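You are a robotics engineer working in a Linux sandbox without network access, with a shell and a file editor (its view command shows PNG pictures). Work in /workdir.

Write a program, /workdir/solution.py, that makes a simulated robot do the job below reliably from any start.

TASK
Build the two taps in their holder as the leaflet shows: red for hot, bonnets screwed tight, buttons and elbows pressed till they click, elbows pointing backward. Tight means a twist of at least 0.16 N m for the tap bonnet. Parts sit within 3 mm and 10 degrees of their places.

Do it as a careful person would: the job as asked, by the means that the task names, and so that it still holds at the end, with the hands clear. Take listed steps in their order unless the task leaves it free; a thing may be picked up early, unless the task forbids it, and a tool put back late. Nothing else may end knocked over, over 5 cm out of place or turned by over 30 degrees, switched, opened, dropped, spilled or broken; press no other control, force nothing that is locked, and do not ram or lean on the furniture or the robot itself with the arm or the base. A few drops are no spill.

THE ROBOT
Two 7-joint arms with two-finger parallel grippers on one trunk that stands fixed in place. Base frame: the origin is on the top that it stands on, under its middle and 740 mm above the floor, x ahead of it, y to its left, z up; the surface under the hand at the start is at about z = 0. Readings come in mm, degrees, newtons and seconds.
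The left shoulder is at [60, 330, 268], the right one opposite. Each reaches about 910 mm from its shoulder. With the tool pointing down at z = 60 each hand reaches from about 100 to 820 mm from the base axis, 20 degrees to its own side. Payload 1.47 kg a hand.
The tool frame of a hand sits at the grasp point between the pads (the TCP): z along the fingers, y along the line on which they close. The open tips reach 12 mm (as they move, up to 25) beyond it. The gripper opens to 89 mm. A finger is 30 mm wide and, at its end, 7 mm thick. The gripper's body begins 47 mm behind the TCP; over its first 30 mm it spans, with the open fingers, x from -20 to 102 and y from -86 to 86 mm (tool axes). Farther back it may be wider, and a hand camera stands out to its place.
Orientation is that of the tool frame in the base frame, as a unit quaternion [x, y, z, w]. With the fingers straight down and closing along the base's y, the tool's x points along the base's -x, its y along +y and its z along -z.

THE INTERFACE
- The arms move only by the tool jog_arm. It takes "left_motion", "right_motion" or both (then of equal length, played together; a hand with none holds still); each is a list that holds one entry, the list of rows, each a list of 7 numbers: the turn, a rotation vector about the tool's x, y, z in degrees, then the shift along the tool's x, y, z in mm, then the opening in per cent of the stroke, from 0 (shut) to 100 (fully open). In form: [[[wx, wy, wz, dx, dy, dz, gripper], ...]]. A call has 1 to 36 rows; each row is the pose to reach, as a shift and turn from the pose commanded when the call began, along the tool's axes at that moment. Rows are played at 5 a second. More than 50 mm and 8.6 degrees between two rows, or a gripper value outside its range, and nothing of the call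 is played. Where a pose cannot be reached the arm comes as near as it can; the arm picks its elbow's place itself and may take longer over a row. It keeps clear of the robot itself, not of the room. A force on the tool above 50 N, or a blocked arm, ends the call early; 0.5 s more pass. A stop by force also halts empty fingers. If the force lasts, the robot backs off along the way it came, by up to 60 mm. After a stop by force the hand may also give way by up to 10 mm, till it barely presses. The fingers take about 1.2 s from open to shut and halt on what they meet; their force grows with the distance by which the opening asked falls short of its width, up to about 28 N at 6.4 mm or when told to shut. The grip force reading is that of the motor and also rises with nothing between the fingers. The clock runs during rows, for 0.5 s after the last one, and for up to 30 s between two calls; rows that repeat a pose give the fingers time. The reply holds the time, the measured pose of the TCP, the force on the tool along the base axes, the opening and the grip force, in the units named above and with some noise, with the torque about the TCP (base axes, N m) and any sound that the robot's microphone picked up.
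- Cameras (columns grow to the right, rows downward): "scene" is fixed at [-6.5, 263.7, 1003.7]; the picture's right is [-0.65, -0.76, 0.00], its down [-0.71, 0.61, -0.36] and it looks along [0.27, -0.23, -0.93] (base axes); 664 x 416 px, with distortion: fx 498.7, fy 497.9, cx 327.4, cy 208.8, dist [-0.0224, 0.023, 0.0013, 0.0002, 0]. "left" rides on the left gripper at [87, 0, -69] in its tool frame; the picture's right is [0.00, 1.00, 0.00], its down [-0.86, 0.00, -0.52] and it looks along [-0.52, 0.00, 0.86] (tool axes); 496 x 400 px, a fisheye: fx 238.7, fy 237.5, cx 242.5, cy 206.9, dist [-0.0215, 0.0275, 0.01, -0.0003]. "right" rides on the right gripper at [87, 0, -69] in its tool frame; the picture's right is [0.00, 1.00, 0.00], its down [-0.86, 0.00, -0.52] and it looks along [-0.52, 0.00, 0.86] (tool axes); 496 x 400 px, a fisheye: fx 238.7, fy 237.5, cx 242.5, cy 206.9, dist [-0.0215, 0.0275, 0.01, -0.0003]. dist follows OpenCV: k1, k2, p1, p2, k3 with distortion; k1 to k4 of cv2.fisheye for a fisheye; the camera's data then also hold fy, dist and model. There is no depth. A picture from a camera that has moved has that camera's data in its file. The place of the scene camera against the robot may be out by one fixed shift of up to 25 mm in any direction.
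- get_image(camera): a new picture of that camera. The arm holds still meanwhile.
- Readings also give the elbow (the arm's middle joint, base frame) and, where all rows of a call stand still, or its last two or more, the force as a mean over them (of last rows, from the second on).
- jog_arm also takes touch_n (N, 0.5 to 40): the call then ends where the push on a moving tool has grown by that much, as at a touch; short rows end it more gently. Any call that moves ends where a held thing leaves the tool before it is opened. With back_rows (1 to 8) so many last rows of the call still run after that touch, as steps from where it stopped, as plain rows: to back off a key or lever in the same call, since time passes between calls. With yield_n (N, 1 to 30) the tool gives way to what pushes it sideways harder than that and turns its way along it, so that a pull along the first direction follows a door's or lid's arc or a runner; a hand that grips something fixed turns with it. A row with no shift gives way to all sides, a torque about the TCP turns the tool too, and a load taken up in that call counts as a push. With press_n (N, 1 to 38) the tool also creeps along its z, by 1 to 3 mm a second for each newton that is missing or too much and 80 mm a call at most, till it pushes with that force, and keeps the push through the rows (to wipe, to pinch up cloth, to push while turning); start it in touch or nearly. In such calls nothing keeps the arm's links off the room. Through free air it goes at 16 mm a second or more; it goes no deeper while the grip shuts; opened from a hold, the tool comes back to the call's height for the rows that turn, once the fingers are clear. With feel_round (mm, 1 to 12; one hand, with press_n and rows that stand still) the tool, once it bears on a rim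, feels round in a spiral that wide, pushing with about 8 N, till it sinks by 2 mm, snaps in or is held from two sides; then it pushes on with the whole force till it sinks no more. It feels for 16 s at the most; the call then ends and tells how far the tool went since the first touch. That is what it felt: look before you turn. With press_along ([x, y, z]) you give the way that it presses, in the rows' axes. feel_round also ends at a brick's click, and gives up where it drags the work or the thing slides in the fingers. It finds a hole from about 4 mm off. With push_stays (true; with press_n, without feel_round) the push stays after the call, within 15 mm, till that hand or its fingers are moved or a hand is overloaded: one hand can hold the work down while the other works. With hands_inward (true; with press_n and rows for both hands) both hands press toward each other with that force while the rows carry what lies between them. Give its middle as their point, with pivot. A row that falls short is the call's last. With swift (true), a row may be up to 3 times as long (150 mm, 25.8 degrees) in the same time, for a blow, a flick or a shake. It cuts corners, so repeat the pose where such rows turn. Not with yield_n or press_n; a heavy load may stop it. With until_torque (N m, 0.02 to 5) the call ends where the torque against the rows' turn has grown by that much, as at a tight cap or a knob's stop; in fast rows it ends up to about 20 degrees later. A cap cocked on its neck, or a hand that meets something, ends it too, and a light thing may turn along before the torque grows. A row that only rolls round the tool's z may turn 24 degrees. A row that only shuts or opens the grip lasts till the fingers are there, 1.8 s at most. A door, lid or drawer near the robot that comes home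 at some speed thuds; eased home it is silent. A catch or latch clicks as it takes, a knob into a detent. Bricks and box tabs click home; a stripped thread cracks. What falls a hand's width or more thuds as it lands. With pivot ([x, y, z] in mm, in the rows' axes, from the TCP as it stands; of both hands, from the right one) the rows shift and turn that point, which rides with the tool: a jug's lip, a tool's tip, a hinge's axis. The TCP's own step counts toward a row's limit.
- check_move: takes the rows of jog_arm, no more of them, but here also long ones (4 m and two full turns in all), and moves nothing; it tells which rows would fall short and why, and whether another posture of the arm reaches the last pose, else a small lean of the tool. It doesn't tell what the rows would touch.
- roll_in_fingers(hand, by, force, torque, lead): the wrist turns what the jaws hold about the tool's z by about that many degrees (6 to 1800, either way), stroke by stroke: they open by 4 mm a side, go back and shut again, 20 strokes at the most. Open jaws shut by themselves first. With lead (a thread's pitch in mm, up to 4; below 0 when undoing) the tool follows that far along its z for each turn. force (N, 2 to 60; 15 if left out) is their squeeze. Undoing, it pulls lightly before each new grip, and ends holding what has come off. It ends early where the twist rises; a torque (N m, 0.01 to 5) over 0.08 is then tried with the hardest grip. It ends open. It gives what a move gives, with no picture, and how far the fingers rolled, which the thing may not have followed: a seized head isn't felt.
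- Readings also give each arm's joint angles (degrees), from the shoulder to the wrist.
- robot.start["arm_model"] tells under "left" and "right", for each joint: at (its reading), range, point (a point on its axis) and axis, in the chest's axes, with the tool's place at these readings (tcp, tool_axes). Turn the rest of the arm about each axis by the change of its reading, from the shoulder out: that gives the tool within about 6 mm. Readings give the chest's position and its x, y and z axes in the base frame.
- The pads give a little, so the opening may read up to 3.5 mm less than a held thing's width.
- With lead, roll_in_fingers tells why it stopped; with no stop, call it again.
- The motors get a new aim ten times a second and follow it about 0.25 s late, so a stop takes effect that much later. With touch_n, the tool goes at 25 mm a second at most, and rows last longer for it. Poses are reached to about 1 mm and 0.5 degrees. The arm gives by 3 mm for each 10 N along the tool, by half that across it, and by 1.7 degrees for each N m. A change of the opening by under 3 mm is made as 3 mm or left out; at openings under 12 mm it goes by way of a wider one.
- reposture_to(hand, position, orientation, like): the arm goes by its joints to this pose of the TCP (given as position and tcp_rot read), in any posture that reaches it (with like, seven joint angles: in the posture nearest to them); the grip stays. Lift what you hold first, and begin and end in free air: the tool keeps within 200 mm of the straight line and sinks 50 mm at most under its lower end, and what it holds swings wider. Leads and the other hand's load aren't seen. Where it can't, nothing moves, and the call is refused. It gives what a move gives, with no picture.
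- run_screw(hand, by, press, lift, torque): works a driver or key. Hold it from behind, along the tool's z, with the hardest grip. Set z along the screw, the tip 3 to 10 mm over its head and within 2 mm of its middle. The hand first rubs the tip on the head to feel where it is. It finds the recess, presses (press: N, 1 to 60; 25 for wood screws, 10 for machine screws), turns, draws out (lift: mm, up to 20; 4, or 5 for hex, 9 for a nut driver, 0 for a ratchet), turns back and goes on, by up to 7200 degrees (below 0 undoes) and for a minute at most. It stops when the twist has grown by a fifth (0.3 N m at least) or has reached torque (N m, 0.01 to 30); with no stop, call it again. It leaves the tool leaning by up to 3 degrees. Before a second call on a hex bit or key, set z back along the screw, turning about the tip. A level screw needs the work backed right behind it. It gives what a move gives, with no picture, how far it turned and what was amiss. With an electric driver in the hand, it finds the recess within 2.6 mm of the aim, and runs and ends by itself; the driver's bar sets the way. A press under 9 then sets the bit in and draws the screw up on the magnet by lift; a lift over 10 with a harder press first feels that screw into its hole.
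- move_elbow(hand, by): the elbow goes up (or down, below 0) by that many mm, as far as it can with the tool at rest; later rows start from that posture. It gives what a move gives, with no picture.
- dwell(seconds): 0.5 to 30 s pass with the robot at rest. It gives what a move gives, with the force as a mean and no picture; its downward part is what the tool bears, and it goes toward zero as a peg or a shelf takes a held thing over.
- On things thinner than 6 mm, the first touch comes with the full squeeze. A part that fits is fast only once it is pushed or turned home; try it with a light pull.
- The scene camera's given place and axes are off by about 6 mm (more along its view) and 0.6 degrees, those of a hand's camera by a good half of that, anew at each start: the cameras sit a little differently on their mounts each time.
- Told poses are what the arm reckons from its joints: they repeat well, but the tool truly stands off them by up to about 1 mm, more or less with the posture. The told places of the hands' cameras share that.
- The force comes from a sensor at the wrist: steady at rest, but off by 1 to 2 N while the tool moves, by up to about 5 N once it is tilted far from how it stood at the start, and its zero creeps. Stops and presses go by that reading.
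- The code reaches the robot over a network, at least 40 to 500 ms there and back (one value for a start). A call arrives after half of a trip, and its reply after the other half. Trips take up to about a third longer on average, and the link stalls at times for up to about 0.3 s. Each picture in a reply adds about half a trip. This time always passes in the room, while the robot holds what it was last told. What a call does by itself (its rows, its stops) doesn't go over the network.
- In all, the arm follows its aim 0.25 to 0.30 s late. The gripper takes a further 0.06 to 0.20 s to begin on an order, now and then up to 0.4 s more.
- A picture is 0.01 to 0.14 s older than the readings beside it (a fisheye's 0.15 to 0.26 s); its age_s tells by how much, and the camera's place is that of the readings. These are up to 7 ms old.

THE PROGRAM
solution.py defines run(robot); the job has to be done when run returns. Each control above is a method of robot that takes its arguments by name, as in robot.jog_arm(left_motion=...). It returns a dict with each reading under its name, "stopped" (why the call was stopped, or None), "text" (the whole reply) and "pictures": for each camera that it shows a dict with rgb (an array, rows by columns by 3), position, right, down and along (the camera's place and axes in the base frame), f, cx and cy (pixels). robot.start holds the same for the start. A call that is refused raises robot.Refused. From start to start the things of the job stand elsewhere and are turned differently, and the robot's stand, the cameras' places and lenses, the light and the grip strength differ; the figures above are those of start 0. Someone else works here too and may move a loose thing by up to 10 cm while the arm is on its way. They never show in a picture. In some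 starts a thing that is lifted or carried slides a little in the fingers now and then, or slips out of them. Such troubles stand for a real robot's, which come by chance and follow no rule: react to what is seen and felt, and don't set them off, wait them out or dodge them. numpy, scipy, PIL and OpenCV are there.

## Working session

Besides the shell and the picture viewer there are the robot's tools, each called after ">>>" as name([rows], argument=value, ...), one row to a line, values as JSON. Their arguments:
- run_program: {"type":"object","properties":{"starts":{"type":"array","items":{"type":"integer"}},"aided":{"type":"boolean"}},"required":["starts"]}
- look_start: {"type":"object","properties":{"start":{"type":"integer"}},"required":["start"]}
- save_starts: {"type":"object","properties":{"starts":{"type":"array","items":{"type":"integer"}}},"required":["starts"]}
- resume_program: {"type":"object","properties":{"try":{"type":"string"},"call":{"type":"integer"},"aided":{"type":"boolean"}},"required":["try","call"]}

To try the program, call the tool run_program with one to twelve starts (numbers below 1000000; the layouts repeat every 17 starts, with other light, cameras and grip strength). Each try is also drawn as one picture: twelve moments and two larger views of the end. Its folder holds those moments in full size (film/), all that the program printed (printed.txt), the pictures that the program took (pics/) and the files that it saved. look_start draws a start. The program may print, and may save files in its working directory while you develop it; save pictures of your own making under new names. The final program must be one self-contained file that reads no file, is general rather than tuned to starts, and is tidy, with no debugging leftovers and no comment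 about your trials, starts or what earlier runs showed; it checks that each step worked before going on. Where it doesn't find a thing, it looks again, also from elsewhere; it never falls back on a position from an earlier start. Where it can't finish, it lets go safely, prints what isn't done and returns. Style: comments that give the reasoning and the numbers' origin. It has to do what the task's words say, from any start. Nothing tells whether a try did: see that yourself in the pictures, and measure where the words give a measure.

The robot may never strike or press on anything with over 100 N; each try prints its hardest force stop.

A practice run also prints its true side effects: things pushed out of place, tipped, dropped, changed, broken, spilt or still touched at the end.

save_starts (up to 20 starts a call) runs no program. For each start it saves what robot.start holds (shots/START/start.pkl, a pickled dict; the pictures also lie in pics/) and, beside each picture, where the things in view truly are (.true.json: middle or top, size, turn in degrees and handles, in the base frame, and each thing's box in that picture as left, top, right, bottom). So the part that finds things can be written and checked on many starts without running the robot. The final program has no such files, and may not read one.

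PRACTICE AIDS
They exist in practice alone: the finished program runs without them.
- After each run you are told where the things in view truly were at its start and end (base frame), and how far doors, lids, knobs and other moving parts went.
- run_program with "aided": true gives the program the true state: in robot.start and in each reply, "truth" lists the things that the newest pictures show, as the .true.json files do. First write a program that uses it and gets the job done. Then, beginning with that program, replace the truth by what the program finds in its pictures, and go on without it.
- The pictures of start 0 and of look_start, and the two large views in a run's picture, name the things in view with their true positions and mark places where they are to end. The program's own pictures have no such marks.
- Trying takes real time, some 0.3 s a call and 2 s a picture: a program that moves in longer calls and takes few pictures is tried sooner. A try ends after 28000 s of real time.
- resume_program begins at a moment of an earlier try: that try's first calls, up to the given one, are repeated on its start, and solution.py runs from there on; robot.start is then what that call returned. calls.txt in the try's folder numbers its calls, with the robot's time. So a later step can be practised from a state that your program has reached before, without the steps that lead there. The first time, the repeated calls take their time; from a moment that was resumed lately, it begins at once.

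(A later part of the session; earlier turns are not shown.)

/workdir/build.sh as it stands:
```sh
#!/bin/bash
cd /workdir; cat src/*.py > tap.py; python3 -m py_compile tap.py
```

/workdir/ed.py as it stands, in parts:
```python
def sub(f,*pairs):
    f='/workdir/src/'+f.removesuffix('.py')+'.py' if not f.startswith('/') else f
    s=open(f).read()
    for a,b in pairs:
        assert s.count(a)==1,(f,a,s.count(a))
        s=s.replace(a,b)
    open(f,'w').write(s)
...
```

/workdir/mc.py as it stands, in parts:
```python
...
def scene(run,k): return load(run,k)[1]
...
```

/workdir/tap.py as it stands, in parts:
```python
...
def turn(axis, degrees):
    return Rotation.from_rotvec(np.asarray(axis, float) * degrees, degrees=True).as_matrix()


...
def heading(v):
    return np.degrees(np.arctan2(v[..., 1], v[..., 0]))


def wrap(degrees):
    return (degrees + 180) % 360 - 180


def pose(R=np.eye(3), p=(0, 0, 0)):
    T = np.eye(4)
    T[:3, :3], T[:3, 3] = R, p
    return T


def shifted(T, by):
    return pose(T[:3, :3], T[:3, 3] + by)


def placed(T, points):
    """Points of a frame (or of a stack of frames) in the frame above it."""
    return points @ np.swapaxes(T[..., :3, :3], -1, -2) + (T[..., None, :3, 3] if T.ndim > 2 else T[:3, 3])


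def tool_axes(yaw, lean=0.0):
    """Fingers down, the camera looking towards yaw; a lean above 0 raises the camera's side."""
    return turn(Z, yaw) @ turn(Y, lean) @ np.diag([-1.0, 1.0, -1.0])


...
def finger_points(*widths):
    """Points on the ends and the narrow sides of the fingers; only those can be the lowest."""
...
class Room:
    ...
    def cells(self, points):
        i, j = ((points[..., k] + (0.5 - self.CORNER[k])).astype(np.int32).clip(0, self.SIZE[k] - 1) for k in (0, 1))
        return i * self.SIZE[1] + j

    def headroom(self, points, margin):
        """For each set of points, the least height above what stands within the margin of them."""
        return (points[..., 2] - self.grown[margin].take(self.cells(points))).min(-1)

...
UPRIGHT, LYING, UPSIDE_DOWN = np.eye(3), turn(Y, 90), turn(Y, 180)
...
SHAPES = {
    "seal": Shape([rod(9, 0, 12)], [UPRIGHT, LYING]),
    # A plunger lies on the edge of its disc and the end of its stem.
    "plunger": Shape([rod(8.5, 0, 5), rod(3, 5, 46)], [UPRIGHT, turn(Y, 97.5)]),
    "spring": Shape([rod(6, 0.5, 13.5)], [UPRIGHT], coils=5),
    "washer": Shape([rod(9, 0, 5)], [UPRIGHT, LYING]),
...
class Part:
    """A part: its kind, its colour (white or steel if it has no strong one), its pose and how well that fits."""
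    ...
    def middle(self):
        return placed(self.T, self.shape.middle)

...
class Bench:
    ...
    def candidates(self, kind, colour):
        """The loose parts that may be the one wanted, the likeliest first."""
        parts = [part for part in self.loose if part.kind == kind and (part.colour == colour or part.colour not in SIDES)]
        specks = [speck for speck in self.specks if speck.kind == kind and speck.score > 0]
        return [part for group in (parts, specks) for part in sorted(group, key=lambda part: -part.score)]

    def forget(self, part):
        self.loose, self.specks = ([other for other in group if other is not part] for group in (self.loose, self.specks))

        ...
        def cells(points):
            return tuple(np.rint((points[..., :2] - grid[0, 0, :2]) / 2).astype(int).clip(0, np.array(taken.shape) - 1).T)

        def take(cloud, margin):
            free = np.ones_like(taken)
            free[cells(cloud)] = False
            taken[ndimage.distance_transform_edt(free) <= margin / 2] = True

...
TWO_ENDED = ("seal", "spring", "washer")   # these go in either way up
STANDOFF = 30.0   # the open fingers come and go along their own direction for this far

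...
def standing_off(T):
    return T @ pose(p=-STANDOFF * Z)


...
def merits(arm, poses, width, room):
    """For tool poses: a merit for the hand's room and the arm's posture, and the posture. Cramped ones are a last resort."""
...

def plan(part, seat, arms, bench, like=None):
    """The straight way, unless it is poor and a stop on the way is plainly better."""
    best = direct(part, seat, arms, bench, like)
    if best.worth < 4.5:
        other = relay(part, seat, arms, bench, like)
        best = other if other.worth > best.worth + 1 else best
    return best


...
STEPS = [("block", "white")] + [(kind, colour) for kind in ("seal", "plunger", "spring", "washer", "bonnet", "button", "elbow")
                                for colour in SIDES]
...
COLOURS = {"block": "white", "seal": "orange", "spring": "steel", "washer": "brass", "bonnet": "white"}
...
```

```bash
cd /workdir && cat src/60_finding.py; cat dev.py sol_dev.py
```

```text
# ---------------------------------------------------------------- finding the parts

KINDS = {"orange": ["seal"], "brass": ["washer"], "red": ["plunger", "button", "elbow"],
         "blue": ["plunger", "button", "elbow"]}


class Part:
    """A part: its kind, its colour (white or steel if it has no strong one), its pose and how well that fits."""

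    def __init__(self, kind, colour, T, score=0.0):
        self.kind, self.colour, self.T, self.score = kind, colour, T, score
        self.shape = SHAPES[kind]

    @property
    def middle(self):
        return placed(self.T, self.shape.middle)

    @property
    def cloud(self):
        return placed(self.T, self.shape.cloud)

    def end_for_end(self):
        return Part(self.kind, self.colour, self.T @ pose(UPSIDE_DOWN, self.shape.height * Z), self.score)

    def edges(self, eye, among=()):
        """The edge points that show from an eye, among other parts: the outline by its colour, creases by their shading."""
        edges, outline, visible = (array[0] for array in self.shape.edges(eye[None]))
        for other in among:
            T = np.linalg.inv(other.T) @ self.T
            visible &= other.shape.misses(placed(T, eye[None]), placed(T, edges[None, :, 0] + edges[:, 2]))[1][0]
        drops = outline[:, None, None] * np.array(DROPS.get(self.colour, (0, 0, 0)))
        return np.concatenate([edges, drops], 1)[visible]


def best_views(shots, point, radius, count=6):
    """The nearest pictures that show all round a point."""
    around = point + radius * np.array([X, -X, Y, -Y, 0.5 * Z, -0.3 * Z])
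    shots = sorted(shots, key=lambda shot: np.linalg.norm(shot.eye - point))
    return [shot for shot in shots[:3 * count] if unit(shot.eye - point)[2] > 0.55 and shot.sees(around).all()][:count]


def edge_field(shot, colour, window, zoom):
    """Where a part of the colour may have an edge in a window of a picture, with zoom pixels to the millimetre."""
    if colour in HUES:
        # The colour's strength is scaled to run from 0 to 1; blurred as it is, its edge then has a slope of a quarter.
        strength = np.maximum(cv2.GaussianBlur(shot.rgb[window] / shot.cast, (0, 0), 0.8) @ np.float32(DROPS[colour]), 0)
        most, tint = (cv2.dilate(image, np.ones((7, 7))) for image in (strength, shot.tints([colour], window)))
        return -4 * np.dstack(np.gradient(strength)[::-1]) * (tint / (most + 3))[..., None]
    # White and steel may be lighter or darker than what is behind them, so only an edge's direction counts.
    texture = shot.texture(1.0 if colour == "steel" else 0.6, window)
    field = texture[..., :2] / (texture[..., 2:] + 8 * shot.grain)
    # Wire glints in spots, which tells a coil from the straight edge of something else.
    return field * np.minimum(shot.spots(1.5 * zoom, window) / 1.5, 1)[..., None] if colour == "steel" else field


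def match(kind, colour, poses, views, within, step):
    """Of the poses, each shifted on the level by up to within, the one whose edges the pictures bear out best."""
    shape, steps = SHAPES[kind], np.arange(-within, within + 0.01, step)
    offsets = np.array([(x, y, 0) for x in steps for y in steps if np.hypot(x, y) < within + step])
    scores, counts = np.zeros((len(poses), len(offsets))), np.zeros(len(poses))
    middle = placed(poses, shape.middle[None]).mean((0, 1))
    for shot in views:
        edges, outline, visible = shape.edges(placed(np.linalg.inv(poses), shot.eye[None])[:, 0])
        shows = outline if colour in HUES else visible
        which = np.nonzero(shows)[0]
        uv, _, normal = shot.trace(carried(poses[which], edges[shows]))
        pixels = uv[:, None] + (shot.project(middle + offsets) - shot.project(middle))
        low, high = (np.clip(bound, 0, shot.rgb.shape[1::-1]).astype(int) for bound in (uv.min(0) - 30, uv.max(0) + 30))
        field = edge_field(shot, colour, np.s_[low[1]:high[1], low[0]:high[0]], shot.scale[0] / np.linalg.norm(middle - shot.eye))
        if colour not in HUES:
            normal = np.c_[normal[:, 0] ** 2 - normal[:, 1] ** 2, 2 * normal[:, 0] * normal[:, 1]]
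        fits = np.einsum("ijk,ik->ij", shot.sample(pixels - low, field), normal.astype(np.float32))
        scores += np.add.reduceat(fits, np.searchsorted(which, np.arange(len(poses))))
        counts += shows.sum(1)
    # An edge that is not there counts against the pose, so that a larger shape does not win by its size.
    # Few things lie upside down, so that needs more proof.
    gain = scores - (((0.05 if shape.coils else 0.3) + 0.08 * (poses[:, 2, 2] < -0.5)) * counts)[:, None]
    best, offset = np.unravel_index(gain.argmax(), gain.shape)
    return Part(kind, colour, shifted(poses[best], offsets[offset]), scores[best, offset] / counts[best]), gain.max() / len(views)


def recognise(kinds, colour, place, floors, shots, within=6.0):
    """The part, in one of its resting poses near a place, that fits the pictures best; None if they do not show it."""
    fits = []
    for kind in kinds:
        shape = SHAPES[kind]
        views = best_views(shots, place * (1, 1, 0) + (floors[0] + shape.middle[2]) * Z, shape.radius + 5)
        poses = np.array([pose(turn(Z, yaw), (*place[:2], floor)) @ rest for floor in floors for rest in shape.rests
                          for yaw in ([0] if shape.round and abs(rest[2, 2]) > 0.99 else range(0, 360, 15))])
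        if views:
            fits.append(match(kind, colour, poses, views, within, 1.2))
    return max(fits, key=lambda fit: fit[1])[0] if fits else None


def lying_spring(middle, views):
    """The spring that best fits lying near a point. From above, its upper wires are stripes 3.5 mm apart."""
    steps, yaws = np.arange(-18, 18.1, 0.5), np.arange(0, 180, 7.5)
    offsets = np.stack(np.meshgrid(steps, steps, [3.5], indexing="ij"), -1)[:, :, 0]
    waves = np.exp(2j * np.pi / 3.5 * (offsets @ turn(Z, yaws[:, None])[:, :, 0].T))
    stripes = np.zeros(waves.shape)
    for shot in views:
        light = shot.sample(shot.project(middle + offsets), shot.light())
        light -= cv2.GaussianBlur(light, (0, 0), 4)
        stripes += np.abs(ndimage.gaussian_filter(light[..., None] * waves, (7, 7, 0))) / len(views)
    stripes[np.linalg.norm(offsets, axis=2) > 11] = 0
    i, j, k = np.unravel_index(stripes.argmax(), stripes.shape)
    # The wire's helix runs 5 degrees askew. A standing spring has stripes every way, which counts against it;
    # what is left is 0.03 or more for a lying one and under 0.02 for an edge of something else.
    T = pose(turn(Z, yaws[k] - 5) @ LYING, middle + offsets[i, j] * (1, 1, 0)) @ pose(p=-SHAPES["spring"].middle)
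    return Part("spring", "steel", T, 12 * (stripes[i, j, k] - 2.5 * np.median(stripes[i, j])))


def spring_at(place, floors, shots):
    """The spring, standing or lying, that fits a place best; None if the pictures do not show the place."""
    standing = recognise(["spring"], "steel", place, floors, shots, 3.6)
    if standing is None:
        return None
    lying = lying_spring(standing.middle - Z, best_views(shots, standing.middle, 10, 4))
    return lying if lying.score > 0.3 else standing


def block_at(chamber, shots):
    """The whole block, given one of its chambers."""
    views = best_views(shots, chamber.middle, 60, 4) or best_views(shots, chamber.middle, 20, 4)
    part = chamber
    for yaws, within in ((range(0, 360, 6), 1.2), (np.arange(-4, 4.1), 2.4)):
        yaws = heading(part.T[:3, 0]) + np.array(yaws)
        poses = np.array([pose(turn(Z, yaw), chamber.T[:3, 3]) @ pose(p=y * Y) for yaw in yaws for y in TAPS])
        halves = [match("block", "white", half, views, within, 1.2) for half in np.array_split(poses, 4)]
        part = max(halves, key=lambda fit: fit[1])[0]
    return part


def refine(part, shots, tilt=0.0, rise=0.0, among=()):
    """Fits a part's pose closely, by the edges that other parts do not hide.

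    tilt (degrees) and rise (mm) say how freely it may leave the pose it has.
    """
    middle, start = part.middle, part.T
    if part.shape.coils:
        # Thin wire has no edges to speak of, so the search is repeated in finer steps.
        views = best_views(shots, middle, 10) or shots
        return match(part.kind, part.colour, start[None], views, 1.5, 0.3)[0] if abs(start[2, 2]) > 0.9 else lying_spring(middle, views)

    def place(x, shot):
        return pose(turn(x[3:], 1), middle + x[:3]) @ shifted(start, -middle)

    x, agree = adjust(place, lambda eye: part.edges(eye, among), np.array([5, 5, rise, tilt, tilt, 15]) + 0.001, shots, (3, 2, 2))
    return Part(part.kind, part.colour, place(x, None), agree)


def settle(part, shots):
    """A loose part's pose, closely. It lies as it would on a level unless it plainly leans on an edge."""
    free = part
    for _ in range(2):
        free = refine(free, shots, tilt=10, rise=3)
    leaning = np.linalg.norm(rotvec(free.T[:3, :3] @ part.T[:3, :3].T)[:2]) > 8
    level = refine(part, shots, rise=0.5)
    part = free if leaning and free.score > level.score + 0.05 else level
    return part.end_for_end() if part.kind == "button" and hole_below(part, shots) < 0 else part


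def hole_below(button, shots):
    """Above 0 if the dark hole that takes the stem is in the button's lower end, as far as either end shows."""
    proof = 0.0
    for shot, (height, out) in itertools.product(shots, ((0, -1), (button.shape.height, 1))):
        face = placed(button.T, ring(height * Z, 8, BRIGHT)[:, 0])
        facing = out * button.T[:3, 2] @ unit(shot.eye - face.mean(0))
        if facing > 0.2 and shot.sees(face).all():
            # From the side the hole is a mere slit, so the darkest spot near the middle stands for it.
            bright = cv2.GaussianBlur(shot.rgb.max(2), (0, 0), 0.7)
            hole, face = (shot.sample(shot.project(points)[None], bright) for points in (placed(button.T, tube(3, height - 1, height + 1, 0.7)), face))
            # It has 0.55 of the face's brightness, against 0.95 on the plain end.
            proof -= out * facing * (0.76 - hole.min() / np.median(face))
    return proof


def plan_views(shots, low, high, levels):
    """Maps of the bench at some heights, 2 mm to a cell: each strong colour, how spotted it is and how dark."""
    axes = [np.arange(a, b, 2.0) for a, b in zip(low, high)]
    grid = np.stack(np.meshgrid(*axes, [0], indexing="ij"), -1)[:, :, 0]
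    total = np.zeros((len(levels), *grid.shape[:2], 7), np.float32)
    for shot in shots:
        window = tuple(slice(*np.searchsorted(axis, middle + np.array([-1.2, 1.2]) * shot.eye[2]))
                       for axis, middle in zip(axes, shot.eye))
        if grid[window].size:
            light = shot.light()
            images = shot.tints(HUES), np.dstack([shot.spots(3 * shot.scale[0] / shot.eye[2]),
                                                  np.percentile(light[:220], 75) - light, np.ones_like(light)])
            for level, z in zip(total, levels):
                points = grid[window] + z * Z
                uv, weight = shot.project(points), shot.sees(points) * np.clip(unit(shot.eye - points)[..., 2] - 0.6, 0, 1)
                level[window] += weight[..., None] * np.dstack([shot.sample(uv, image) for image in images])
    maps = np.moveaxis(total[..., :-1] / (total[..., -1:] + 0.03), -1, 0)
    return grid, dict(zip((*HUES, "spots", "dark"), maps), seen=total[0, ..., -1])


def board_in(shots, grid, dark):
    """The parts board, a dark rectangle of 220 by 190 mm, or None."""
    # What a disc of 70 mm cannot enter is a part at the board's edge.
    inner = ndimage.distance_transform_edt(ndimage.binary_fill_holes(dark)) > 17
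    labels, count = ndimage.label(inner)
    for label in range(1, count + 1):
        middle, size, angle = cv2.minAreaRect(grid[labels == label][:, :2].astype(np.float32))
        if abs(min(size) + 70 - 190) < 15 and abs(max(size) + 70 - 220) < 15:
            first = pose(turn(Z, angle + 90 * (size[1] > size[0])), (*middle, 0))
            corners = np.array([(110, 95, BOARD), (-110, 95, BOARD), (-110, -95, BOARD), (110, -95, BOARD)])
            edges = np.concatenate([line(a, b, np.cross(unit(b - a), Z), -BRIGHT, 20) for a, b in zip(corners, np.roll(corners, -1, 0))])

            def place(x, shot):
                return first @ pose(turn(Z, x[2]), (*x[:2], 0))

            return place(adjust(place, lambda eye: edges, (5, 5, 3), best_views(shots, first[:3, 3], 20), (4, 2))[0], None)
    return None


class Bench:
    """What is known to stand where."""

    def __init__(self, arms):
        # The mast between the arms with its foot and bracket, and the arms' feet with their flanges and plugs.
        # A wall behind the mast keeps the arms in front of it.
        self.fixed = [tube(30, 600, 600, 1.5), tube(50, 48, 48, 1.5), box((-110, -35, 103), (67, 35, 103), 1.5),
                      box((-250, -25, 600), (0, 25, 600), 1.5)]
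        self.fixed += [cloud + arm.foot for arm in arms for cloud in (
            tube(65, 22, 22, 1.5), tube(50, 200, 200, 1.5), box((-100, -40, 70), (-45, 40, 70), 1.5))]
        self.holder = self.board = None
        self.missed = []   # the kinds of the parts that have gone missing, and where they last were
        self.clutter, self.rails, self.pegs = [], [], []
        self.loose, self.fitted = [], []
        self.specks = []   # small grey things, which may be springs that were not seen well enough

    def room(self, without=None):
        clouds = self.fixed + self.clutter + self.rails + self.pegs
        clouds += [part.cloud for part in self.loose + self.fitted if part is not without]
        clouds += [tube(3, 10, 10, 1) + speck.T[:3, 3] for speck in self.specks if speck is not without]
        if self.holder is not None:
            # The plate, the tabs by which it is screwed down, and the sockets.
            clouds += [placed(self.holder, cloud) for cloud in (
                box((-49, -84, PLATE), (67, 84, PLATE), 1), box((-12, -104, PLATE), (12, 104, PLATE), 1),
                *(tube(14, SOCKET_TOP, SOCKET_TOP, 1, (0, y)) for y in TAPS))]
        if self.board is not None:
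            clouds.append(placed(self.board, box((-110, -95, BOARD), (110, 95, BOARD), 1)))
        # Till stock is taken, the block counts as the tallest loose part; any part may come to stand on the board.
        tallest = max([SHAPES["bonnet"].height] + [part.shape.height for part in self.loose]) if self.clutter else 56
        return Room(clouds, tallest + BOARD + 4)

    def floors(self, point, margin=12):
        """The heights on which something at a point may stand."""
        heights = [0.0]
        for T, middle, half, top in ((self.board, (0, 0), (110, 95), BOARD), (self.holder, (9, 0), (58, 84), PLATE)):
            if T is not None:
                inside = (half - np.abs(placed(np.linalg.inv(T), point)[:2] - middle)).min()
                heights = [top] if inside > margin else heights + [top] * int(inside > -margin)
        return heights

    def clearings(self, room):
< truncated lines 259-271 >
...olour or part.colour not in SIDES)]
        specks = [speck for speck in self.specks if speck.kind == kind and speck.score > 0]
        return [part for group in (parts, specks) for part in sorted(group, key=lambda part: -part.score)]

    def forget(self, part):
        self.loose, self.specks = ([other for other in group if other is not part] for group in (self.loose, self.specks))

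    def chart(self, shots):
        """Takes stock of the whole bench. The parts lie within 490 mm to either side of the holder."""
        points = clutter_in(shots)
        leaflet, on_it = leaflet_in(points)
        points = points[~on_it]
        # What the pictures do not cover is kept clear of: cartons may stand from 630 mm ahead, and the next
        # workplace's leaflet to either side.
        y = self.holder[1, 3]
        unseen = [box((630, -700, 100), (750, 900, 100), 2),
                  *(box((470, y + side * 560, 280), (750, y + side * 1000, 280), 2) for side in (1, -1))]
        # What is higher than the block, the tallest of the parts, is clutter for sure.
        self.clutter = [leaflet, filled(points[points[:, 2] > 64]), *unseen]
        self.scan(shots, np.array([300, y, 0]), np.array([340, 490]), close=False)
        # Low edges that belong to no part are clutter too.
        parts = spatial.KDTree(np.concatenate([part.cloud[:, :2] for part in self.loose] + [np.zeros((1, 2))]))
        self.clutter.append(filled(points[parts.query(points[:, :2])[0] > 16]))
        things = spatial.KDTree(np.concatenate(self.clutter)[:, :2])
        self.specks = [speck for speck in self.specks if things.query(speck.middle[:2])[0] > 10]

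    def scan(self, shots, middle, half, close):
        """Looks for loose parts within half (x and y) of a point, and takes down what it finds."""
        grid, maps = plan_views(shots, middle[:2] - half, middle[:2] + half, (7, 20, 56))
        local = placed(np.linalg.inv(self.holder), grid)
        local[..., 1] = np.abs(local[..., 1])
        if self.board is None:
            self.board = board_in(shots, grid, (maps["dark"][0] > 0.4) & (np.abs(local[..., :2] - (9, 0)) > (64, 90)).any(-1))
        # Nothing is looked for at the rim of what was seen, nor among the things of the next workplace to the left.
        seen = maps["seen"] > (0.5 if close else 0.2)
        inner = ndimage.binary_erosion(seen, iterations=8) & (grid[..., 0] > -90) & (grid[..., 1] < self.holder[1, 3] + 510)
        taken = ~seen | (np.linalg.norm(local[..., :2] - (0, SPACING), axis=-1) < 16)

        def cells(points):
            return tuple(np.rint((points[..., :2] - grid[0, 0, :2]) / 2).astype(int).clip(0, np.array(taken.shape) - 1).T)

        def take(cloud, margin):
            free = np.ones_like(taken)
            free[cells(cloud)] = False
            taken[ndimage.distance_transform_edt(free) <= margin / 2] = True

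        def peaks(level, least):
            spots = maps["spots"][level]
            top = (spots == ndimage.maximum_filter(spots, 7)) & (spots > least) & inner & ~taken
            return grid[top][np.argsort(-spots[top])]

        take(np.concatenate(self.fixed + self.clutter + [part.cloud for part in self.fitted]), 3)
        label = (np.abs(local[..., :2] - (-34, SPACING)) < (14, 31)).all(-1)
        found = []
        for colour, kinds in KINDS.items():
            labels, count = ndimage.label((maps[colour][:2].max(0) > 0.5) & ~taken & ~(label & (colour in SIDES)))
            for patch in (labels == k + 1 for k in range(count)):
                # The smallest part, a washer on its edge, covers 90 square mm; an elbow, blurred by its height, 1300.
                if 12 < patch.sum() < 400 and inner[patch].any():
                    place = grid[patch].mean(0)
                    part = recognise(kinds, colour, place, self.floors(place) + [RAIL] * (colour == "brass"), shots)
                    if part is not None and part.score > 0.35:
                        found.append(part)
        if self.board is not None and not self.rails:
            # Rails and pegs are as dark as the board. A rail lies under each washer, a peg 55 mm from it across the board's middle.
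            for part in found:
                if part.kind == "washer" and part.T[2, 3] > PLATE + 1:
                    x, y, _ = placed(np.linalg.inv(self.board), part.middle)
                    self.rails.append(placed(self.board, box((x - 15, y - 4, RAIL), (x + 15, y + 4, RAIL), 1)))
                    self.pegs.append(placed(self.board, tube(3.5, 15, 15, 1, (x - 55 * np.sign(x), y))))
        for cloud in [part.cloud for part in found] + self.rails:
            take(cloud, 5)
        # The labels' letters, the screws in the tabs and the corners of plate and board make spots too.
        taken |= label | (np.linalg.norm(local[..., :2] - (0, 97), axis=-1) < 14)
        take(placed(self.holder, np.array([(x, y, 0) for x in (-49, 67) for y in (-84, 84)])), 6)
        if self.board is not None:
            take(placed(self.board, np.array([(x, y, 0) for x in (-110, 110) for y in (-95, 95)])), 6)
        if not self.fitted:
            chambers = [recognise(["chamber"], "white", place, self.floors(place), shots, 12) for place in peaks(2, 2.5)[:25]]
            chambers = sorted((part for part in chambers if part is not None and part.score > 0.45), key=lambda part: -part.score)
            blocks = [block_at(chamber, shots) for chamber in chambers[:2]]
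            if blocks and max(block.score for block in blocks) > 0.35:
                found.append(max(blocks, key=lambda block: block.score))
                take(found[-1].cloud, 8)
        for place in peaks(1, 2.5):
            if not taken[cells(place)]:
                part = recognise(["bonnet"], "white", place, self.floors(place), shots, 12)
                if part is not None and part.score > 0.5 and not taken[cells(part.middle)]:
                    found.append(part)
                    take(part.cloud, 6)
        specks = []
        take(np.concatenate(self.clutter), 10)
        for place in peaks(0, 1.8):
            part = None if taken[cells(place)] else spring_at(place, self.floors(place), shots)
            on_peg = any(np.linalg.norm((peg.mean(0) - place)[:2]) < 6 for peg in self.pegs)
            if part is not None and part.score > (0.5 if on_peg else 0.3):
                found.append(part)
                take(part.cloud, 4)
            elif part is not None:
                # From afar a spring on the grey bench is no more than a speck; on the dark board it mostly stands out.
                likely = 0 if close or on_peg else 0.3 if max(self.floors(place, 0)) else 1
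                specks.append(Part("spring", "steel", pose(p=place + max(self.floors(place, 0)) * Z),
                                   likely * (part.score + 0.1 * maps["spots"][0][cells(place)])))

        def same_place(a, b):
            return np.linalg.norm((a.middle - b.middle)[:2]) < 12

        # Close pictures show their middle well. Elsewhere they are no better than those before, and a miss proves nothing.
        known = [part for part in self.loose if not close or np.linalg.norm((part.middle - middle)[:2]) > 45]
        found = [new for new in found if not any(same_place(old, new) and old.kind != new.kind and old.score > new.score for old in known)]
        self.loose = [old for old in known if not any(same_place(old, new) for new in found)] + found
        self.specks = [speck for speck in [old for old in self.specks if not inner[cells(old.middle)]] + specks
                       if not any(same_place(speck, part) for part in self.loose)]
"""Development harness: logs to log.txt, compares with truth, saves state for resuming."""
import sys,pickle,time,copy,traceback,glob,os,functools
import tap
from tap import *
np.set_printoptions(precision=1,suppress=True,linewidth=220)
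class G: n=0; t=0; truth=[]; job=None; shots=[]; f=None; reply={}
def log(*a):
    if G.f is None: G.f=open('log.txt','w')
    print(f'{G.n:4d}',*a,file=G.f,flush=True)
class Proxy:
    def __init__(s,r): s._r=r; s.start=r.start; s.Refused=r.Refused
    def __getattr__(s,k):
        f=getattr(s._r,k)
        def call(**kw):
            G.n+=1
            try: r=f(**kw)
            except s.Refused as e: log('REFUSED',k,str(e)[:200]); raise
            G.t=r.get('t',G.t); G.reply=r
            if r.get('truth'): t=r['truth']; G.truth=t.get('things',t) if isinstance(t,dict) else t
            if r.get('stopped') or r.get('heard'):
                side='left' if 'left_motion' in kw or kw.get('hand')=='left' else 'right'
                log('   *',k,(r.get('stopped') or '')[:70],r.get('heard') or '',r.get(side+'_contact_force'))
            return r
        return call
def true(kind,p):
    c=[t for t in G.truth if kind in t['name']]
    return min(c,key=lambda t:np.linalg.norm(np.array(t['centre'])-p)) if c else None
def centre(part):
    z={'plunger':23,'bonnet':12,'block':28,'elbow':13.5}.get(part.kind,part.shape.middle[2])
    return placed(part.T,np.array([22.5*(part.kind=='block')+8*(part.kind=='elbow'),0,z]))
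def vs(part,R=np.eye(3)):
    t=true(part.kind,part.middle)
    return '' if t is None else f"true-est {(np.array(t['centre'])-centre(part))@R} tilt {t['tilt']}/{np.degrees(np.arccos(part.T[2,2].clip(-1,1))):.0f}"
def wrapf(owner,name,after=None,before=None):
    f=getattr(owner,name)
    @functools.wraps(f)
    def g(*a,**k):
        if before: before(*a,**k)
        try: r=f(*a,**k)
        except Trouble as e:
            if not getattr(e,'told',0): e.told=1; log('TROUBLE in',name,e)
            raise
        if after: after(r,*a,**k)
        return r
    setattr(owner,name,g)
lean=lambda T:round(np.degrees(np.arcsin(T[2,0].clip(-1,1))))
def shot_after(r,s,*a):
    m=copy.copy(s); m.rgb=None; m.n=G.n; s.n=G.n; G.shots.append(m)
Part.__getstate__=lambda s:{k:v for k,v in s.__dict__.items() if k!='shape'}
def _set(s,d): s.__dict__.update(d); s.shape=SHAPES[s.kind]
Part.__setstate__=_set
def save(job,kind,tap_):
    k=len(job.done); log(f'==== {k} {kind} {tap_} t{G.t:.0f} cpu{time.process_time():.0f}')
    b=copy.copy(job.bench); b.fixed=None
    if not os.path.exists('clutter.pkl'): pickle.dump([c.astype(np.float32) for c in b.clutter],open('clutter.pkl','wb'))
    b.clutter=None
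    arms=[{a:v for a,v in A.__dict__.items() if a not in('robot','other')} for A in job.arms]
    pickle.dump((G.n,b,arms,{a:v for a,v in job.__dict__.items() if a not in('robot','arms','bench')}),open(f'state{k:02d}.pkl','wb'))
    pickle.dump(G.shots,open('shots.pkl','wb'))
def load(folder,k,robot=None):
    n,b,arms,rest=pickle.load(open(f'{folder}/state{k:02d}.pkl','rb'))
    job=Job.__new__(Job); job.doubted=np.zeros(3); job.__dict__.update(rest); job.robot=robot; job.arms=[]
    for d in arms:
        A=Arm.__new__(Arm); A.__dict__.update(d); A.robot=robot; job.arms.append(A)
    job.arms[0].other,job.arms[1].other=job.arms[::-1]
    for a in job.arms: a.barred=[]; a.resting=(np.r_[a.body(a.rest_q[None])[0],placed(a.rest,HAND_BALLS[:,:3])][None],np.r_[BODY[:,4],HAND_BALLS[:,3]])
    fresh=Bench(job.arms)
    for a,v in fresh.__dict__.items(): b.__dict__.setdefault(a,v)
    b.fixed=fresh.fixed; b.clutter=[c.astype(float) for c in pickle.load(open(f'{folder}/clutter.pkl','rb'))]; job.bench=b
    c=b.clutter[0]
    if len(b.clutter)<5:
        m,size,ang=cv2.minAreaRect(c[:,:2].astype(np.float32)); u=turn(Z,ang+90*(size[1]>size[0]))[:2,0]
        b.clutter[0]=c[np.abs((c[:,:2]-m)@u)<215.5]
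    return n,job
def shots(folder,a=0,b=10**9):
    out=[]
    files=sorted((f for f in glob.glob(f'{folder}/pics/*.png') if not os.path.basename(f).startswith('000')),key=lambda f:int(os.path.basename(f).split('_')[0]))
    meta=pickle.load(open(f'{folder}/shots.pkl','rb'))
    for s,f in zip(meta,files[len(files)-len(meta):]):
        if a<=s.n<=b:
            s.rgb=cv2.imread(f)[...,::-1].astype(np.float32); out.append(s)
    return out
def hook():
    wrapf(Shot,'__init__',shot_after)
    wrapf(Job,'fit',before=save)
    wrapf(Arm,'reposture',lambda r,A,q:r or log('   repost failed',A.side,A.q.round(),q.round()))
    wrapf(Arm,'travel')
    wrapf(Arm,'move',lambda r,A,*p,**k:r=='fell short' and log('   fell short',A.side,(np.linalg.inv(p[-1])@A.pose)[:3,3],'at',A.pose[:3,3],A.q.round()))
    wrapf(tap,'calibrate',lambda r,arm,sh:log('cal',arm.side,len(sh),round(r,2),arm.mount,arm.holder[:3,3]))
    wrapf(tap,'survey',lambda r,arms,b:log('found',sorted((p.kind[:4]+p.colour[0]) for p in b.loose),[round(float(s.score),2) for s in b.specks if s.score>.2]))
    wrapf(tap,'look_round',lambda r,arm,b,p,d,c,R:len(r)<c and log(' views',len(r),'of',c))
    wrapf(tap,'inspect',lambda r,arm,b,p,R:log(' inspect',arm.side,p.kind,p.middle,'GONE' if r is None else f'score {r.score:.2f} moved {r.middle-p.middle} {vs(r)}'))
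    wrapf(tap,'search',lambda r,arms,b,p:log(' search',p,[(q.kind,q.middle.round()) for q in b.loose]))
    wrapf(tap,'pick',lambda r,arm,g:log(' picked',arm.side,'lean',lean(g.pick),'w',round(g.worth,1),'width',arm.width,'grip at',placed(g.held,np.mean(GRIPS[g.part.kind][:2])*Z)))
    wrapf(tap,'put_down',lambda r,arm,g,T,room:log(' put down',T[:3,3]))
    wrapf(tap,'has_slid',lambda r,arm,g:log(' in hand',r,arm.noted[0],round(arm.noted[1],2),'w',arm.width,'lean',lean(arm.pose),vs(Part(g.part.kind,g.part.colour,arm.pose@g.held),arm.pose[:3,:3])))
    def at_let(arm,g):
        T=np.linalg.inv(arm.holder)@arm.pose@g.held; log(' let go at',T[:3,3],'F',arm.force,'w',arm.width)
    wrapf(tap,'let_go',before=at_let)
    for n in('insert','carry','find','upright'): wrapf(tap,n)
    wrapf(Job,'sits',lambda r,job,k,t:r is None and log(' NOT SEATED'))
    wrapf(tap,'press',lambda r,arm,T,m,room:log(' press',r))
    def looked(r,job,kind,tp):
        p=r; H=np.linalg.inv(job.arm.holder); T=None if p is None else H@p.T
        log(' look',kind,'block',job.block[:3,3],rotvec(job.block[:3,:3]),'part',None if p is None else f'{T[:3,3]} rot {rotvec(T[:3,:3])} score {p.score:.2f} {vs(p)}','stem',job.stems.get(tp) if kind in('plunger','spring','washer') else '')
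    wrapf(Job,'look',looked)
    wrapf(Job,'screw',lambda r,job,tp,h:log(' screwed',r))
    wrapf(Job,'aim_elbow',lambda r,job,tp,spin:log(' turned elbow',round(spin)))
def finish():
    log(f'END t{G.t:.0f} cpu{time.process_time():.0f}'); pickle.dump(G.shots,open('shots.pkl','wb'))
def run(robot):
    hook()
    try: tap.run(Proxy(robot))
    except Exception: log(traceback.format_exc()); print('CRASH',traceback.format_exc()[-150:])
    finish()
def resume(robot,folder,k,last=15):
    hook(); robot=Proxy(robot); G.n,job=load('/workdir/runs/'+folder,k,robot)
    try:
        for step in STEPS[k:last]: job.fit(*step)
        print('done')
    except Trouble as e: print('Stopped',e)
    except Exception: log(traceback.format_exc()); print('CRASH',traceback.format_exc()[-150:])
    try: job.clear_hands()
    finally: finish()
import sys
sys.path.insert(0,'/workdir')
from dev import run
```

```bash
cd /workdir && cat mc.py diag.py ed.py; sed -n 255,275p src/60_finding.py; tail -32 runs/034_start151/log.txt | cut -c1-220
```

```text
# planner coverage on random placements in real maps
from diag import *
def scene(run,k): return load(run,k)[1]
def sample(seed):
    rng=np.random.default_rng(seed)
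    while True:
        run=f'runs/030_start{rng.choice([136,137,138,140,142,146,147,148,150,151,152])}'; k=rng.choice([0,1,2,3,4,5,6,9,10,11,12,13,14])
        if os.path.exists(f'{run}/state{k:02d}.pkl'): break
    job=scene(run,k); b=job.bench; kind,col=STEPS[k]; c=b.candidates(kind,col)
    if c: b.forget(c[0])
    room=b.room(); sh=SHAPES[kind]
    while True:
        p=np.array([rng.uniform(20,600),b.holder[1,3]+rng.uniform(-450,400),0]); fl=b.floors(p,25 if kind!='block' else 70)
        if len(fl)>1 or fl[0]==PLATE or min(np.linalg.norm(p-a.foot) for a in job.arms)<88+45*(kind=='block'): continue
        rests=sh.rests+[pose(LYING,(-7,0,6))]*(kind=='spring'); rest=rests[rng.integers(2) if kind=='elbow' or (kind!='block' and rng.random()<.2) else 0]
        part=Part(kind,COLOURS.get(kind,col),pose(turn(Z,rng.uniform(0,360)),p+fl[0]*Z)@rest,1.)
        if room.grown[14].take(room.cells(part.cloud)).max()<=fl[0]+.5: break
    b.loose.append(part); return job,part,job.seat(kind,col),run[-3:],k
if __name__=='__main__':
    seeds=range(*map(int,sys.argv[1].split(':'))) if ':' in sys.argv[1] else map(int,sys.argv[1:])
    for seed in seeds:
        job,part,seat,run,k=sample(seed); t=time.time(); P=plan(part,seat,job.arms,job.bench)
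        print(seed,run,part.kind,'up' if part.T[2,2]>.9 else 'lie',part.middle[:2].round(),'FAIL' if P.arm is None else f"{'relay' if P.stop is not None else 'direct'} {P.worth:.1f}",f'{time.time()-t:.0f}s',flush=True)
from mp import *
def diag(job,part,seat,leans=range(-90,91,10),spare=14,top=12):
    b=job.bench; room,whole=b.room(without=part),b.room()
    ways=grips(part,seat,room,leans,spare)+([] if seat is not None else outer_grips(part,room,spare))
    print(len(ways),'grips'); rows=[]
    for g in ways:
        T=g.pick[None]; w=g.open
        m=room.elbowroom(placed(T,hand_points(w)),4)[0]
        c=whole.elbowroom(placed(standing_off(T),np.r_[finger_points(w),hand_points(w)]),2)[0]
        if m<1: continue
        for arm in job.arms:
            best=None
            for sw in (0,25,-25,50,-50):
                P=np.concatenate([T,standing_off(T),pose(p=50*Z)@standing_off(T)])
                q,ex=arm.inverse(P,sw)
                if ex.all():
                    r=(min(arm.gap(P,q,room).min()-12,(arm.play(q).min()-4)*2.5),sw,arm.gap(P,q,room).round(),arm.play(q).round(),q[0].round())
                    best=r if best is None or r[0]>best[0] else best
            if best: rows.append((min(best[0],m),arm.side,'yaw',round(heading(T[0,:3,1])-90),'lean',lean(T[0]),'w',round(g.worth,1),'hand',m,c,*best[1:]))
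    for r in sorted(rows,key=lambda r:-r[0])[:top]: print(*r[1:])
    print(len(rows),'rows')
def sub(f,*pairs):
    f='/workdir/src/'+f.removesuffix('.py')+'.py' if not f.startswith('/') else f
    s=open(f).read()
    for a,b in pairs:
        assert s.count(a)==1,(f,a,s.count(a))
        s=s.replace(a,b)
    open(f,'w').write(s)
def cut(f,a,b,new):
    f='/workdir/src/'+f.removesuffix('.py')+'.py'; s=open(f).read(); i=s.index(a); j=s.index(b,i) if b else len(s)
    open(f,'w').write(s[:i]+new+s[j:])
                heights = [top] if inside > margin else heights + [top] * int(inside > -margin)
        return heights

    def clearings(self, room):
        """Places on the bare bench near the holder with 50 mm free all round, the roomiest first."""
        free = ndimage.distance_transform_edt(room.grown[1] == 0)
        places = np.array([(x, self.holder[1, 3] + y, 0) for x in range(160, 481, 20) for y in range(-400, 401, 20)])
        width = free.take(room.cells(places)).clip(None, 130) - np.linalg.norm(places - self.holder[:3, 3], axis=1) / 20
        found = []
        for place in places[np.argsort(-width)]:
            if free.take(room.cells(place)) > 50 and all(np.linalg.norm(place - other) > 90 for other in found):
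                found.append(place)
        return found

    def candidates(self, kind, colour):
        """The loose parts that may be the one wanted, the likeliest first."""
        parts = [part for part in self.loose if part.kind == kind and (part.colour == colour or part.colour not in SIDES)]
        specks = [speck for speck in self.specks if speck.kind == kind and speck.score > 0]
        return [part for group in (parts, specks) for part in sorted(group, key=lambda part: -part.score)]

    def forget(self, part):
 894  look button block [-0.3  0.1  9.9] [-0.1 -0.   0.3] part [-0.5 41.8 87.7] rot [ 1.1 -0.4  0.2] score 0.86 true-est [0.1 1.  0. ] tilt 0/1 stem 
 894 ==== 12 button blue t1482 cpu63
 912  inspect right button [162.2  20.3  12. ] score 0.90 moved [ 4.   0.3 -5.5] true-est [-0.2 -0.6  0.5] tilt 0/0
 930  inspect left button [166.2  20.6   6.5] score 0.91 moved [ 0.3 -0.8  0.4] true-est [-0.5  0.2  0.1] tilt 0/0
 938  picked left lean 0 w 4.8 width 24.1 grip at [ 0.1  0.  21.4]
 948  in hand False [-1.5  0.5] 0.44 w 24.1 lean 0 true-est [-0.2 -0.1 -0.9] tilt 1/0
 950  let go at [ -0.4 -42.1  88.7] F [-0.1 -1.   0.5] w 24.1
 967  look button block [-0.5  0.1 10. ] [-0.1 -0.1  0.3] part [ -0.1 -42.7  88.8] rot [-0.5  0.  -0.9] score 0.89 true-est [-0.5  0.3 -0.1] tilt 0/0 stem 
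 976    fell short left [-0.5  1.1 -6.2] at [ 298.7 -313.1  126.7] [ 70.  50.  -1.  59.   1.  70. 129.]
 978    * jog_arm  snap [-0.6, 0.0, 9.7]
 979    fell short left [ 0.2 -1.2  6.6] at [ 297.6 -312.2  137.5] [ 70.  50.  -1.  58.   1.  72. 129.]
 979  press True
 991  look button block [-0.4  0.  10.1] [-0.1  0.1  0.4] part [  0.2 -42.8  87.7] rot [-1.6 -2.1  0.4] score 0.86 true-est [-0.5  0.3  0. ] tilt 0/3 stem 
 991 ==== 13 elbow red t1625 cpu74
1008  inspect right elbow [ 181.9 -424.8   10.1] score 0.71 moved [ 0.3 -0.4 -0.5] true-est [-0.1 -0.  -0.3] tilt 90/90
1017  picked right lean 60 w 4.1 width 20.9 grip at [-12.3   0.   19.6]
1024    * jog_arm stopped in row 5 (right hand): the held thing left the tool; the comma  [0.9, 0.0, -0.2]
1024 TROUBLE in move it slipped out of the fingers
1025  let go at [ -17.2 -147.9   57.2] F [ 0.7 -0.1 -0.1] w 0.0
1047  search [ 281.  -417.8   57. ] [('elbow', array([ 141., -368.,   10.])), ('elbow', array([ 414., -306.,   10.])), ('bonnet', array([ 358., -253.,   27.]))]
1061  inspect right elbow [ 140.7 -368.2   10.1] score 0.73 moved [ 0.1  0.1 -0.8] true-est [-0.5  0.6  1. ] tilt 90/90
1061 TROUBLE in find no way was found to take it to its place
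1075  inspect right elbow [ 140.8 -368.1    9.3] score 0.72 moved [ 0.  -0.   0.1] true-est [-0.5  0.6  0.9] tilt 90/90
1075 TROUBLE in find no way was found to take it to its place
1089  inspect right elbow [ 140.8 -368.1    9.4] score 0.72 moved [ 0. -0.  0.] true-est [-0.5  0.6  0.8] tilt 90/90
1089 TROUBLE in find no way was found to take it to its place
1103  inspect right elbow [ 140.8 -368.1    9.4] score 0.72 moved [0.1 0.1 0.1] true-est [-0.6  0.6  0.8] tilt 90/90
1103 TROUBLE in find no way was found to take it to its place
1117  inspect right elbow [ 140.9 -368.     9.5] score 0.73 moved [-0.2 -0.1 -0.1] true-est [-0.4  0.7  0.8] tilt 90/90
1117 TROUBLE in find no way was found to take it to its place
1117 TROUBLE in fit the red tap's elbow could not be fitted
1118 END t1811 cpu99
```

```bash
cd /workdir && cat > e.py <<'EOF'
from ed import *
sub('65_grasp',('''def plan(part, seat, arms, bench, like=None):''','''def pushes(part, arms, bench):
    """Ways to push a part along the bench with the shut fingers, as (worth, arm, first pose, shift)."""
    room, whole, fingers, cloud = bench.room(without=part), bench.room(), finger_points(0), part.cloud[::3]
    floor, top = cloud[:, 2].min(), cloud[:, 2].max()
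    free, ways = ndimage.distance_transform_edt(room.grown[1] < floor + 3), []
    for bearing in range(0, 360, 15):
        ahead, left = turn(Z, bearing).T[:2]
        if room.headroom(cloud + np.arange(10, PUSH + 1, 5)[:, None, None] * ahead, 1).min() < -3:
            continue
        gain = min(free[tuple(np.rint(part.middle + PUSH * ahead)[:2].astype(int) - room.CORNER)], 70) / 15
        for twist, lean in itertools.product(range(0, 360, 45), range(-60, 61, 15)):
            R = tool_axes(bearing + twist, lean)
            turned = fingers @ R.T
            height = max(floor, 0) + 3 - turned[:, 2].min()
            front = turned[turned[:, 2] + height < top]
            first = (cloud @ ahead).min() - (front @ ahead).max(initial=0) - 5
            front = front[front @ ahead > (front @ ahead).max(initial=0) - 3] @ left
            # The fingers' foremost face or edge has to meet the part near its middle.
            for aside in (front.mean(), front.min(), front.max()) if len(front) and np.ptp(front) > 6 else ():
                T = pose(R, first * ahead + (part.middle @ left - aside) * left + height * Z)
                track = placed(T, fingers) + np.arange(0, PUSH + 6, 5)[:, None, None] * ahead
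                if room.headroom(track, 2).min() > 1 and whole.headroom(placed(standing_off(T), fingers), 1) > 1:
                    ways.append((gain - abs(aside - front.mean()) / 20 - abs(lean) / 90, T, (PUSH + 5) * ahead))
    found = []
    for arm in arms if ways else ():
        merit = np.min([merits(arm, np.array([shifted(T, share * by) for _, T, by in ways]), 0, room)[0] for share in (0, 0.4, 1)], 0)
        found += [(worth + merit[k], arm, T, by) for k, (worth, T, by) in enumerate(ways) if np.isfinite(merit[k])]
    return found


def plan(part, seat, arms, bench, like=None):'''),
('''STANDOFF = 30.0 ''','''PUSH = 50.0       # how far a part is pushed to get it out of a corner
STANDOFF = 30.0 '''))
EOF
python3 e.py && ./build.sh && cat > d.py <<'EOF'
from mc import *
def near_sample(seed):
    rng=np.random.default_rng(seed)
    run=f'runs/030_start{rng.choice([136,137,142,146,147,152])}'; k=rng.choice([1,2,3,4,5,6,9,10,11,12,13,14,13,14,13,14])
    if not os.path.exists(f'{run}/state{k:02d}.pkl'): run='runs/030_start137'
    job=scene(run,k); b=job.bench; kind,col=STEPS[k]; c=b.candidates(kind,col)
    if c: b.forget(c[0])
    room=b.room(); sh=SHAPES[kind]
    while True:
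        a=job.arms[rng.integers(2)]; gap=rng.uniform(0,25); u=turn(Z,rng.uniform(-90,90))@X
        rests=sh.rests+[pose(LYING,(-7,0,6))]*(kind=='spring'); rest=rests[rng.integers(2)]
        part=Part(kind,COLOURS.get(kind,col),pose(turn(Z,rng.uniform(0,360)),a.foot+100*u)@rest,1.)
        for _ in range(3):
            d=np.linalg.norm((part.cloud-a.foot)[:,:2],axis=1).min(); part.T=shifted(part.T,(66+gap-d)*u)
        if room.grown[1].take(room.cells(part.cloud)).max()<=.5: break
    b.loose.append(part); return job,part,job.seat(kind,col),a,gap,u
if __name__=='__main__':
  for seed in range(*map(int,sys.argv[1].split(':'))):
    job,part,seat,a,gap,u=near_sample(seed); t=time.time(); P=plan(part,seat,job.arms,job.bench); s=''
    if P.arm is None:
        t=time.time(); W=pushes(part,job.arms,job.bench)
        if W:
            w,arm,T,by=max(W,key=lambda w:w[0]); s=f'push {len(W)} w {w:.1f} {arm.side==a.side} dir {wrap(heading(by)-heading(u)):.0f} lean {lean(T)}'
            part.T=shifted(part.T,by*50/55); s+=f' then {plan(part,seat,job.arms,job.bench).worth:.1f}'
    print(seed,part.kind,'up' if part.T[2,2]>.9 else 'lie',f'gap {gap:.0f} b{heading(u)*a.sign:.0f}','FAIL' if P.arm is None else f"{'relay' if P.stop is not None else 'direct'} {P.worth:.1f}",s,f'{time.time()-t:.0f}s',flush=True)
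EOF
cp d.py nearfoot.py; (OMP_NUM_THREADS=1 timeout 500 python3 d.py 0:20 > /tmp/a.txt 2>&1 & OMP_NUM_THREADS=1 timeout 500 python3 d.py 20:40 > /tmp/b.txt 2>&1; wait); cat /tmp/a.txt /tmp/b.txt
```

```text
0 elbow lie gap 1 b87 FAIL push 4 w -1.7 True dir -78 lean -30 then 3.4 6s
1 button lie gap 4 b-81 FAIL push 7 w -1.4 True dir 84 lean -30 then 6.4 2s
2 spring up gap 20 b-73 direct 2.2  11s
3 seal up gap 20 b15 relay 3.2  8s
4 elbow lie gap 24 b75 relay 5.6  9s
5 elbow lie gap 13 b-39 relay 5.2  6s
6 button up gap 9 b23 relay 3.3  7s
7 elbow lie gap 19 b49 relay 6.6  6s
8 spring lie gap 8 b52 FAIL  1s
9 elbow lie gap 15 b-50 relay 6.3  5s
10 elbow lie gap 21 b-63 relay 5.7  10s
11 plunger up gap 15 b85 direct 5.7  3s
12 spring lie gap 5 b58 FAIL  1s
13 elbow lie gap 20 b43 relay 5.7  6s
14 elbow lie gap 18 b-65 relay 6.4  7s
15 elbow lie gap 9 b82 FAIL push 15 w 3.4 True dir 82 lean -30 then 6.0 15s
16 button up gap 2 b27 FAIL  1s
17 elbow lie gap 14 b-24 relay 5.5  4s
18 bonnet lie gap 7 b-75 relay 3.3  5s
19 bonnet lie gap 7 b-79 relay 4.1  4s
20 spring up gap 3 b4 FAIL  1s
21 elbow lie gap 18 b-74 relay 2.5  7s
22 spring up gap 2 b-28 FAIL  0s
23 elbow lie gap 3 b-70 FAIL push 6 w -0.7 True dir -80 lean -30 then 5.5 10s
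24 spring up gap 14 b-1 direct 1.4  7s
25 plunger up gap 5 b24 relay 3.1  8s
26 bonnet up gap 2 b-38 direct 3.1  9s
27 elbow lie gap 3 b-32 relay 1.1  3s
28 elbow lie gap 19 b-84 relay 1.4  4s
29 seal lie gap 13 b42 FAIL push 5 w -1.5 True dir 87 lean -30 then 2.7 13s
30 plunger up gap 2 b-17 FAIL push 4 w -3.1 False dir 88 lean -30 then 5.6 2s
31 elbow lie gap 17 b-5 relay 4.5  6s
32 plunger lie gap 9 b32 FAIL push 2 w -2.4 True dir 92 lean -30 then 1.3 6s
33 bonnet lie gap 23 b-44 relay 6.4  5s
34 seal lie gap 22 b72 FAIL  3s
35 spring up gap 23 b-80 direct 5.3  2s
36 plunger up gap 22 b-17 direct 7.3  1s
37 elbow lie gap 2 b-37 FAIL push 5 w -1.7 True dir 83 lean -30 then 4.1 8s
38 bonnet up gap 18 b24 direct 7.0  1s
39 button lie gap 3 b-35 FAIL push 10 w -0.9 True dir -85 lean -30 then 3.0 4s
```

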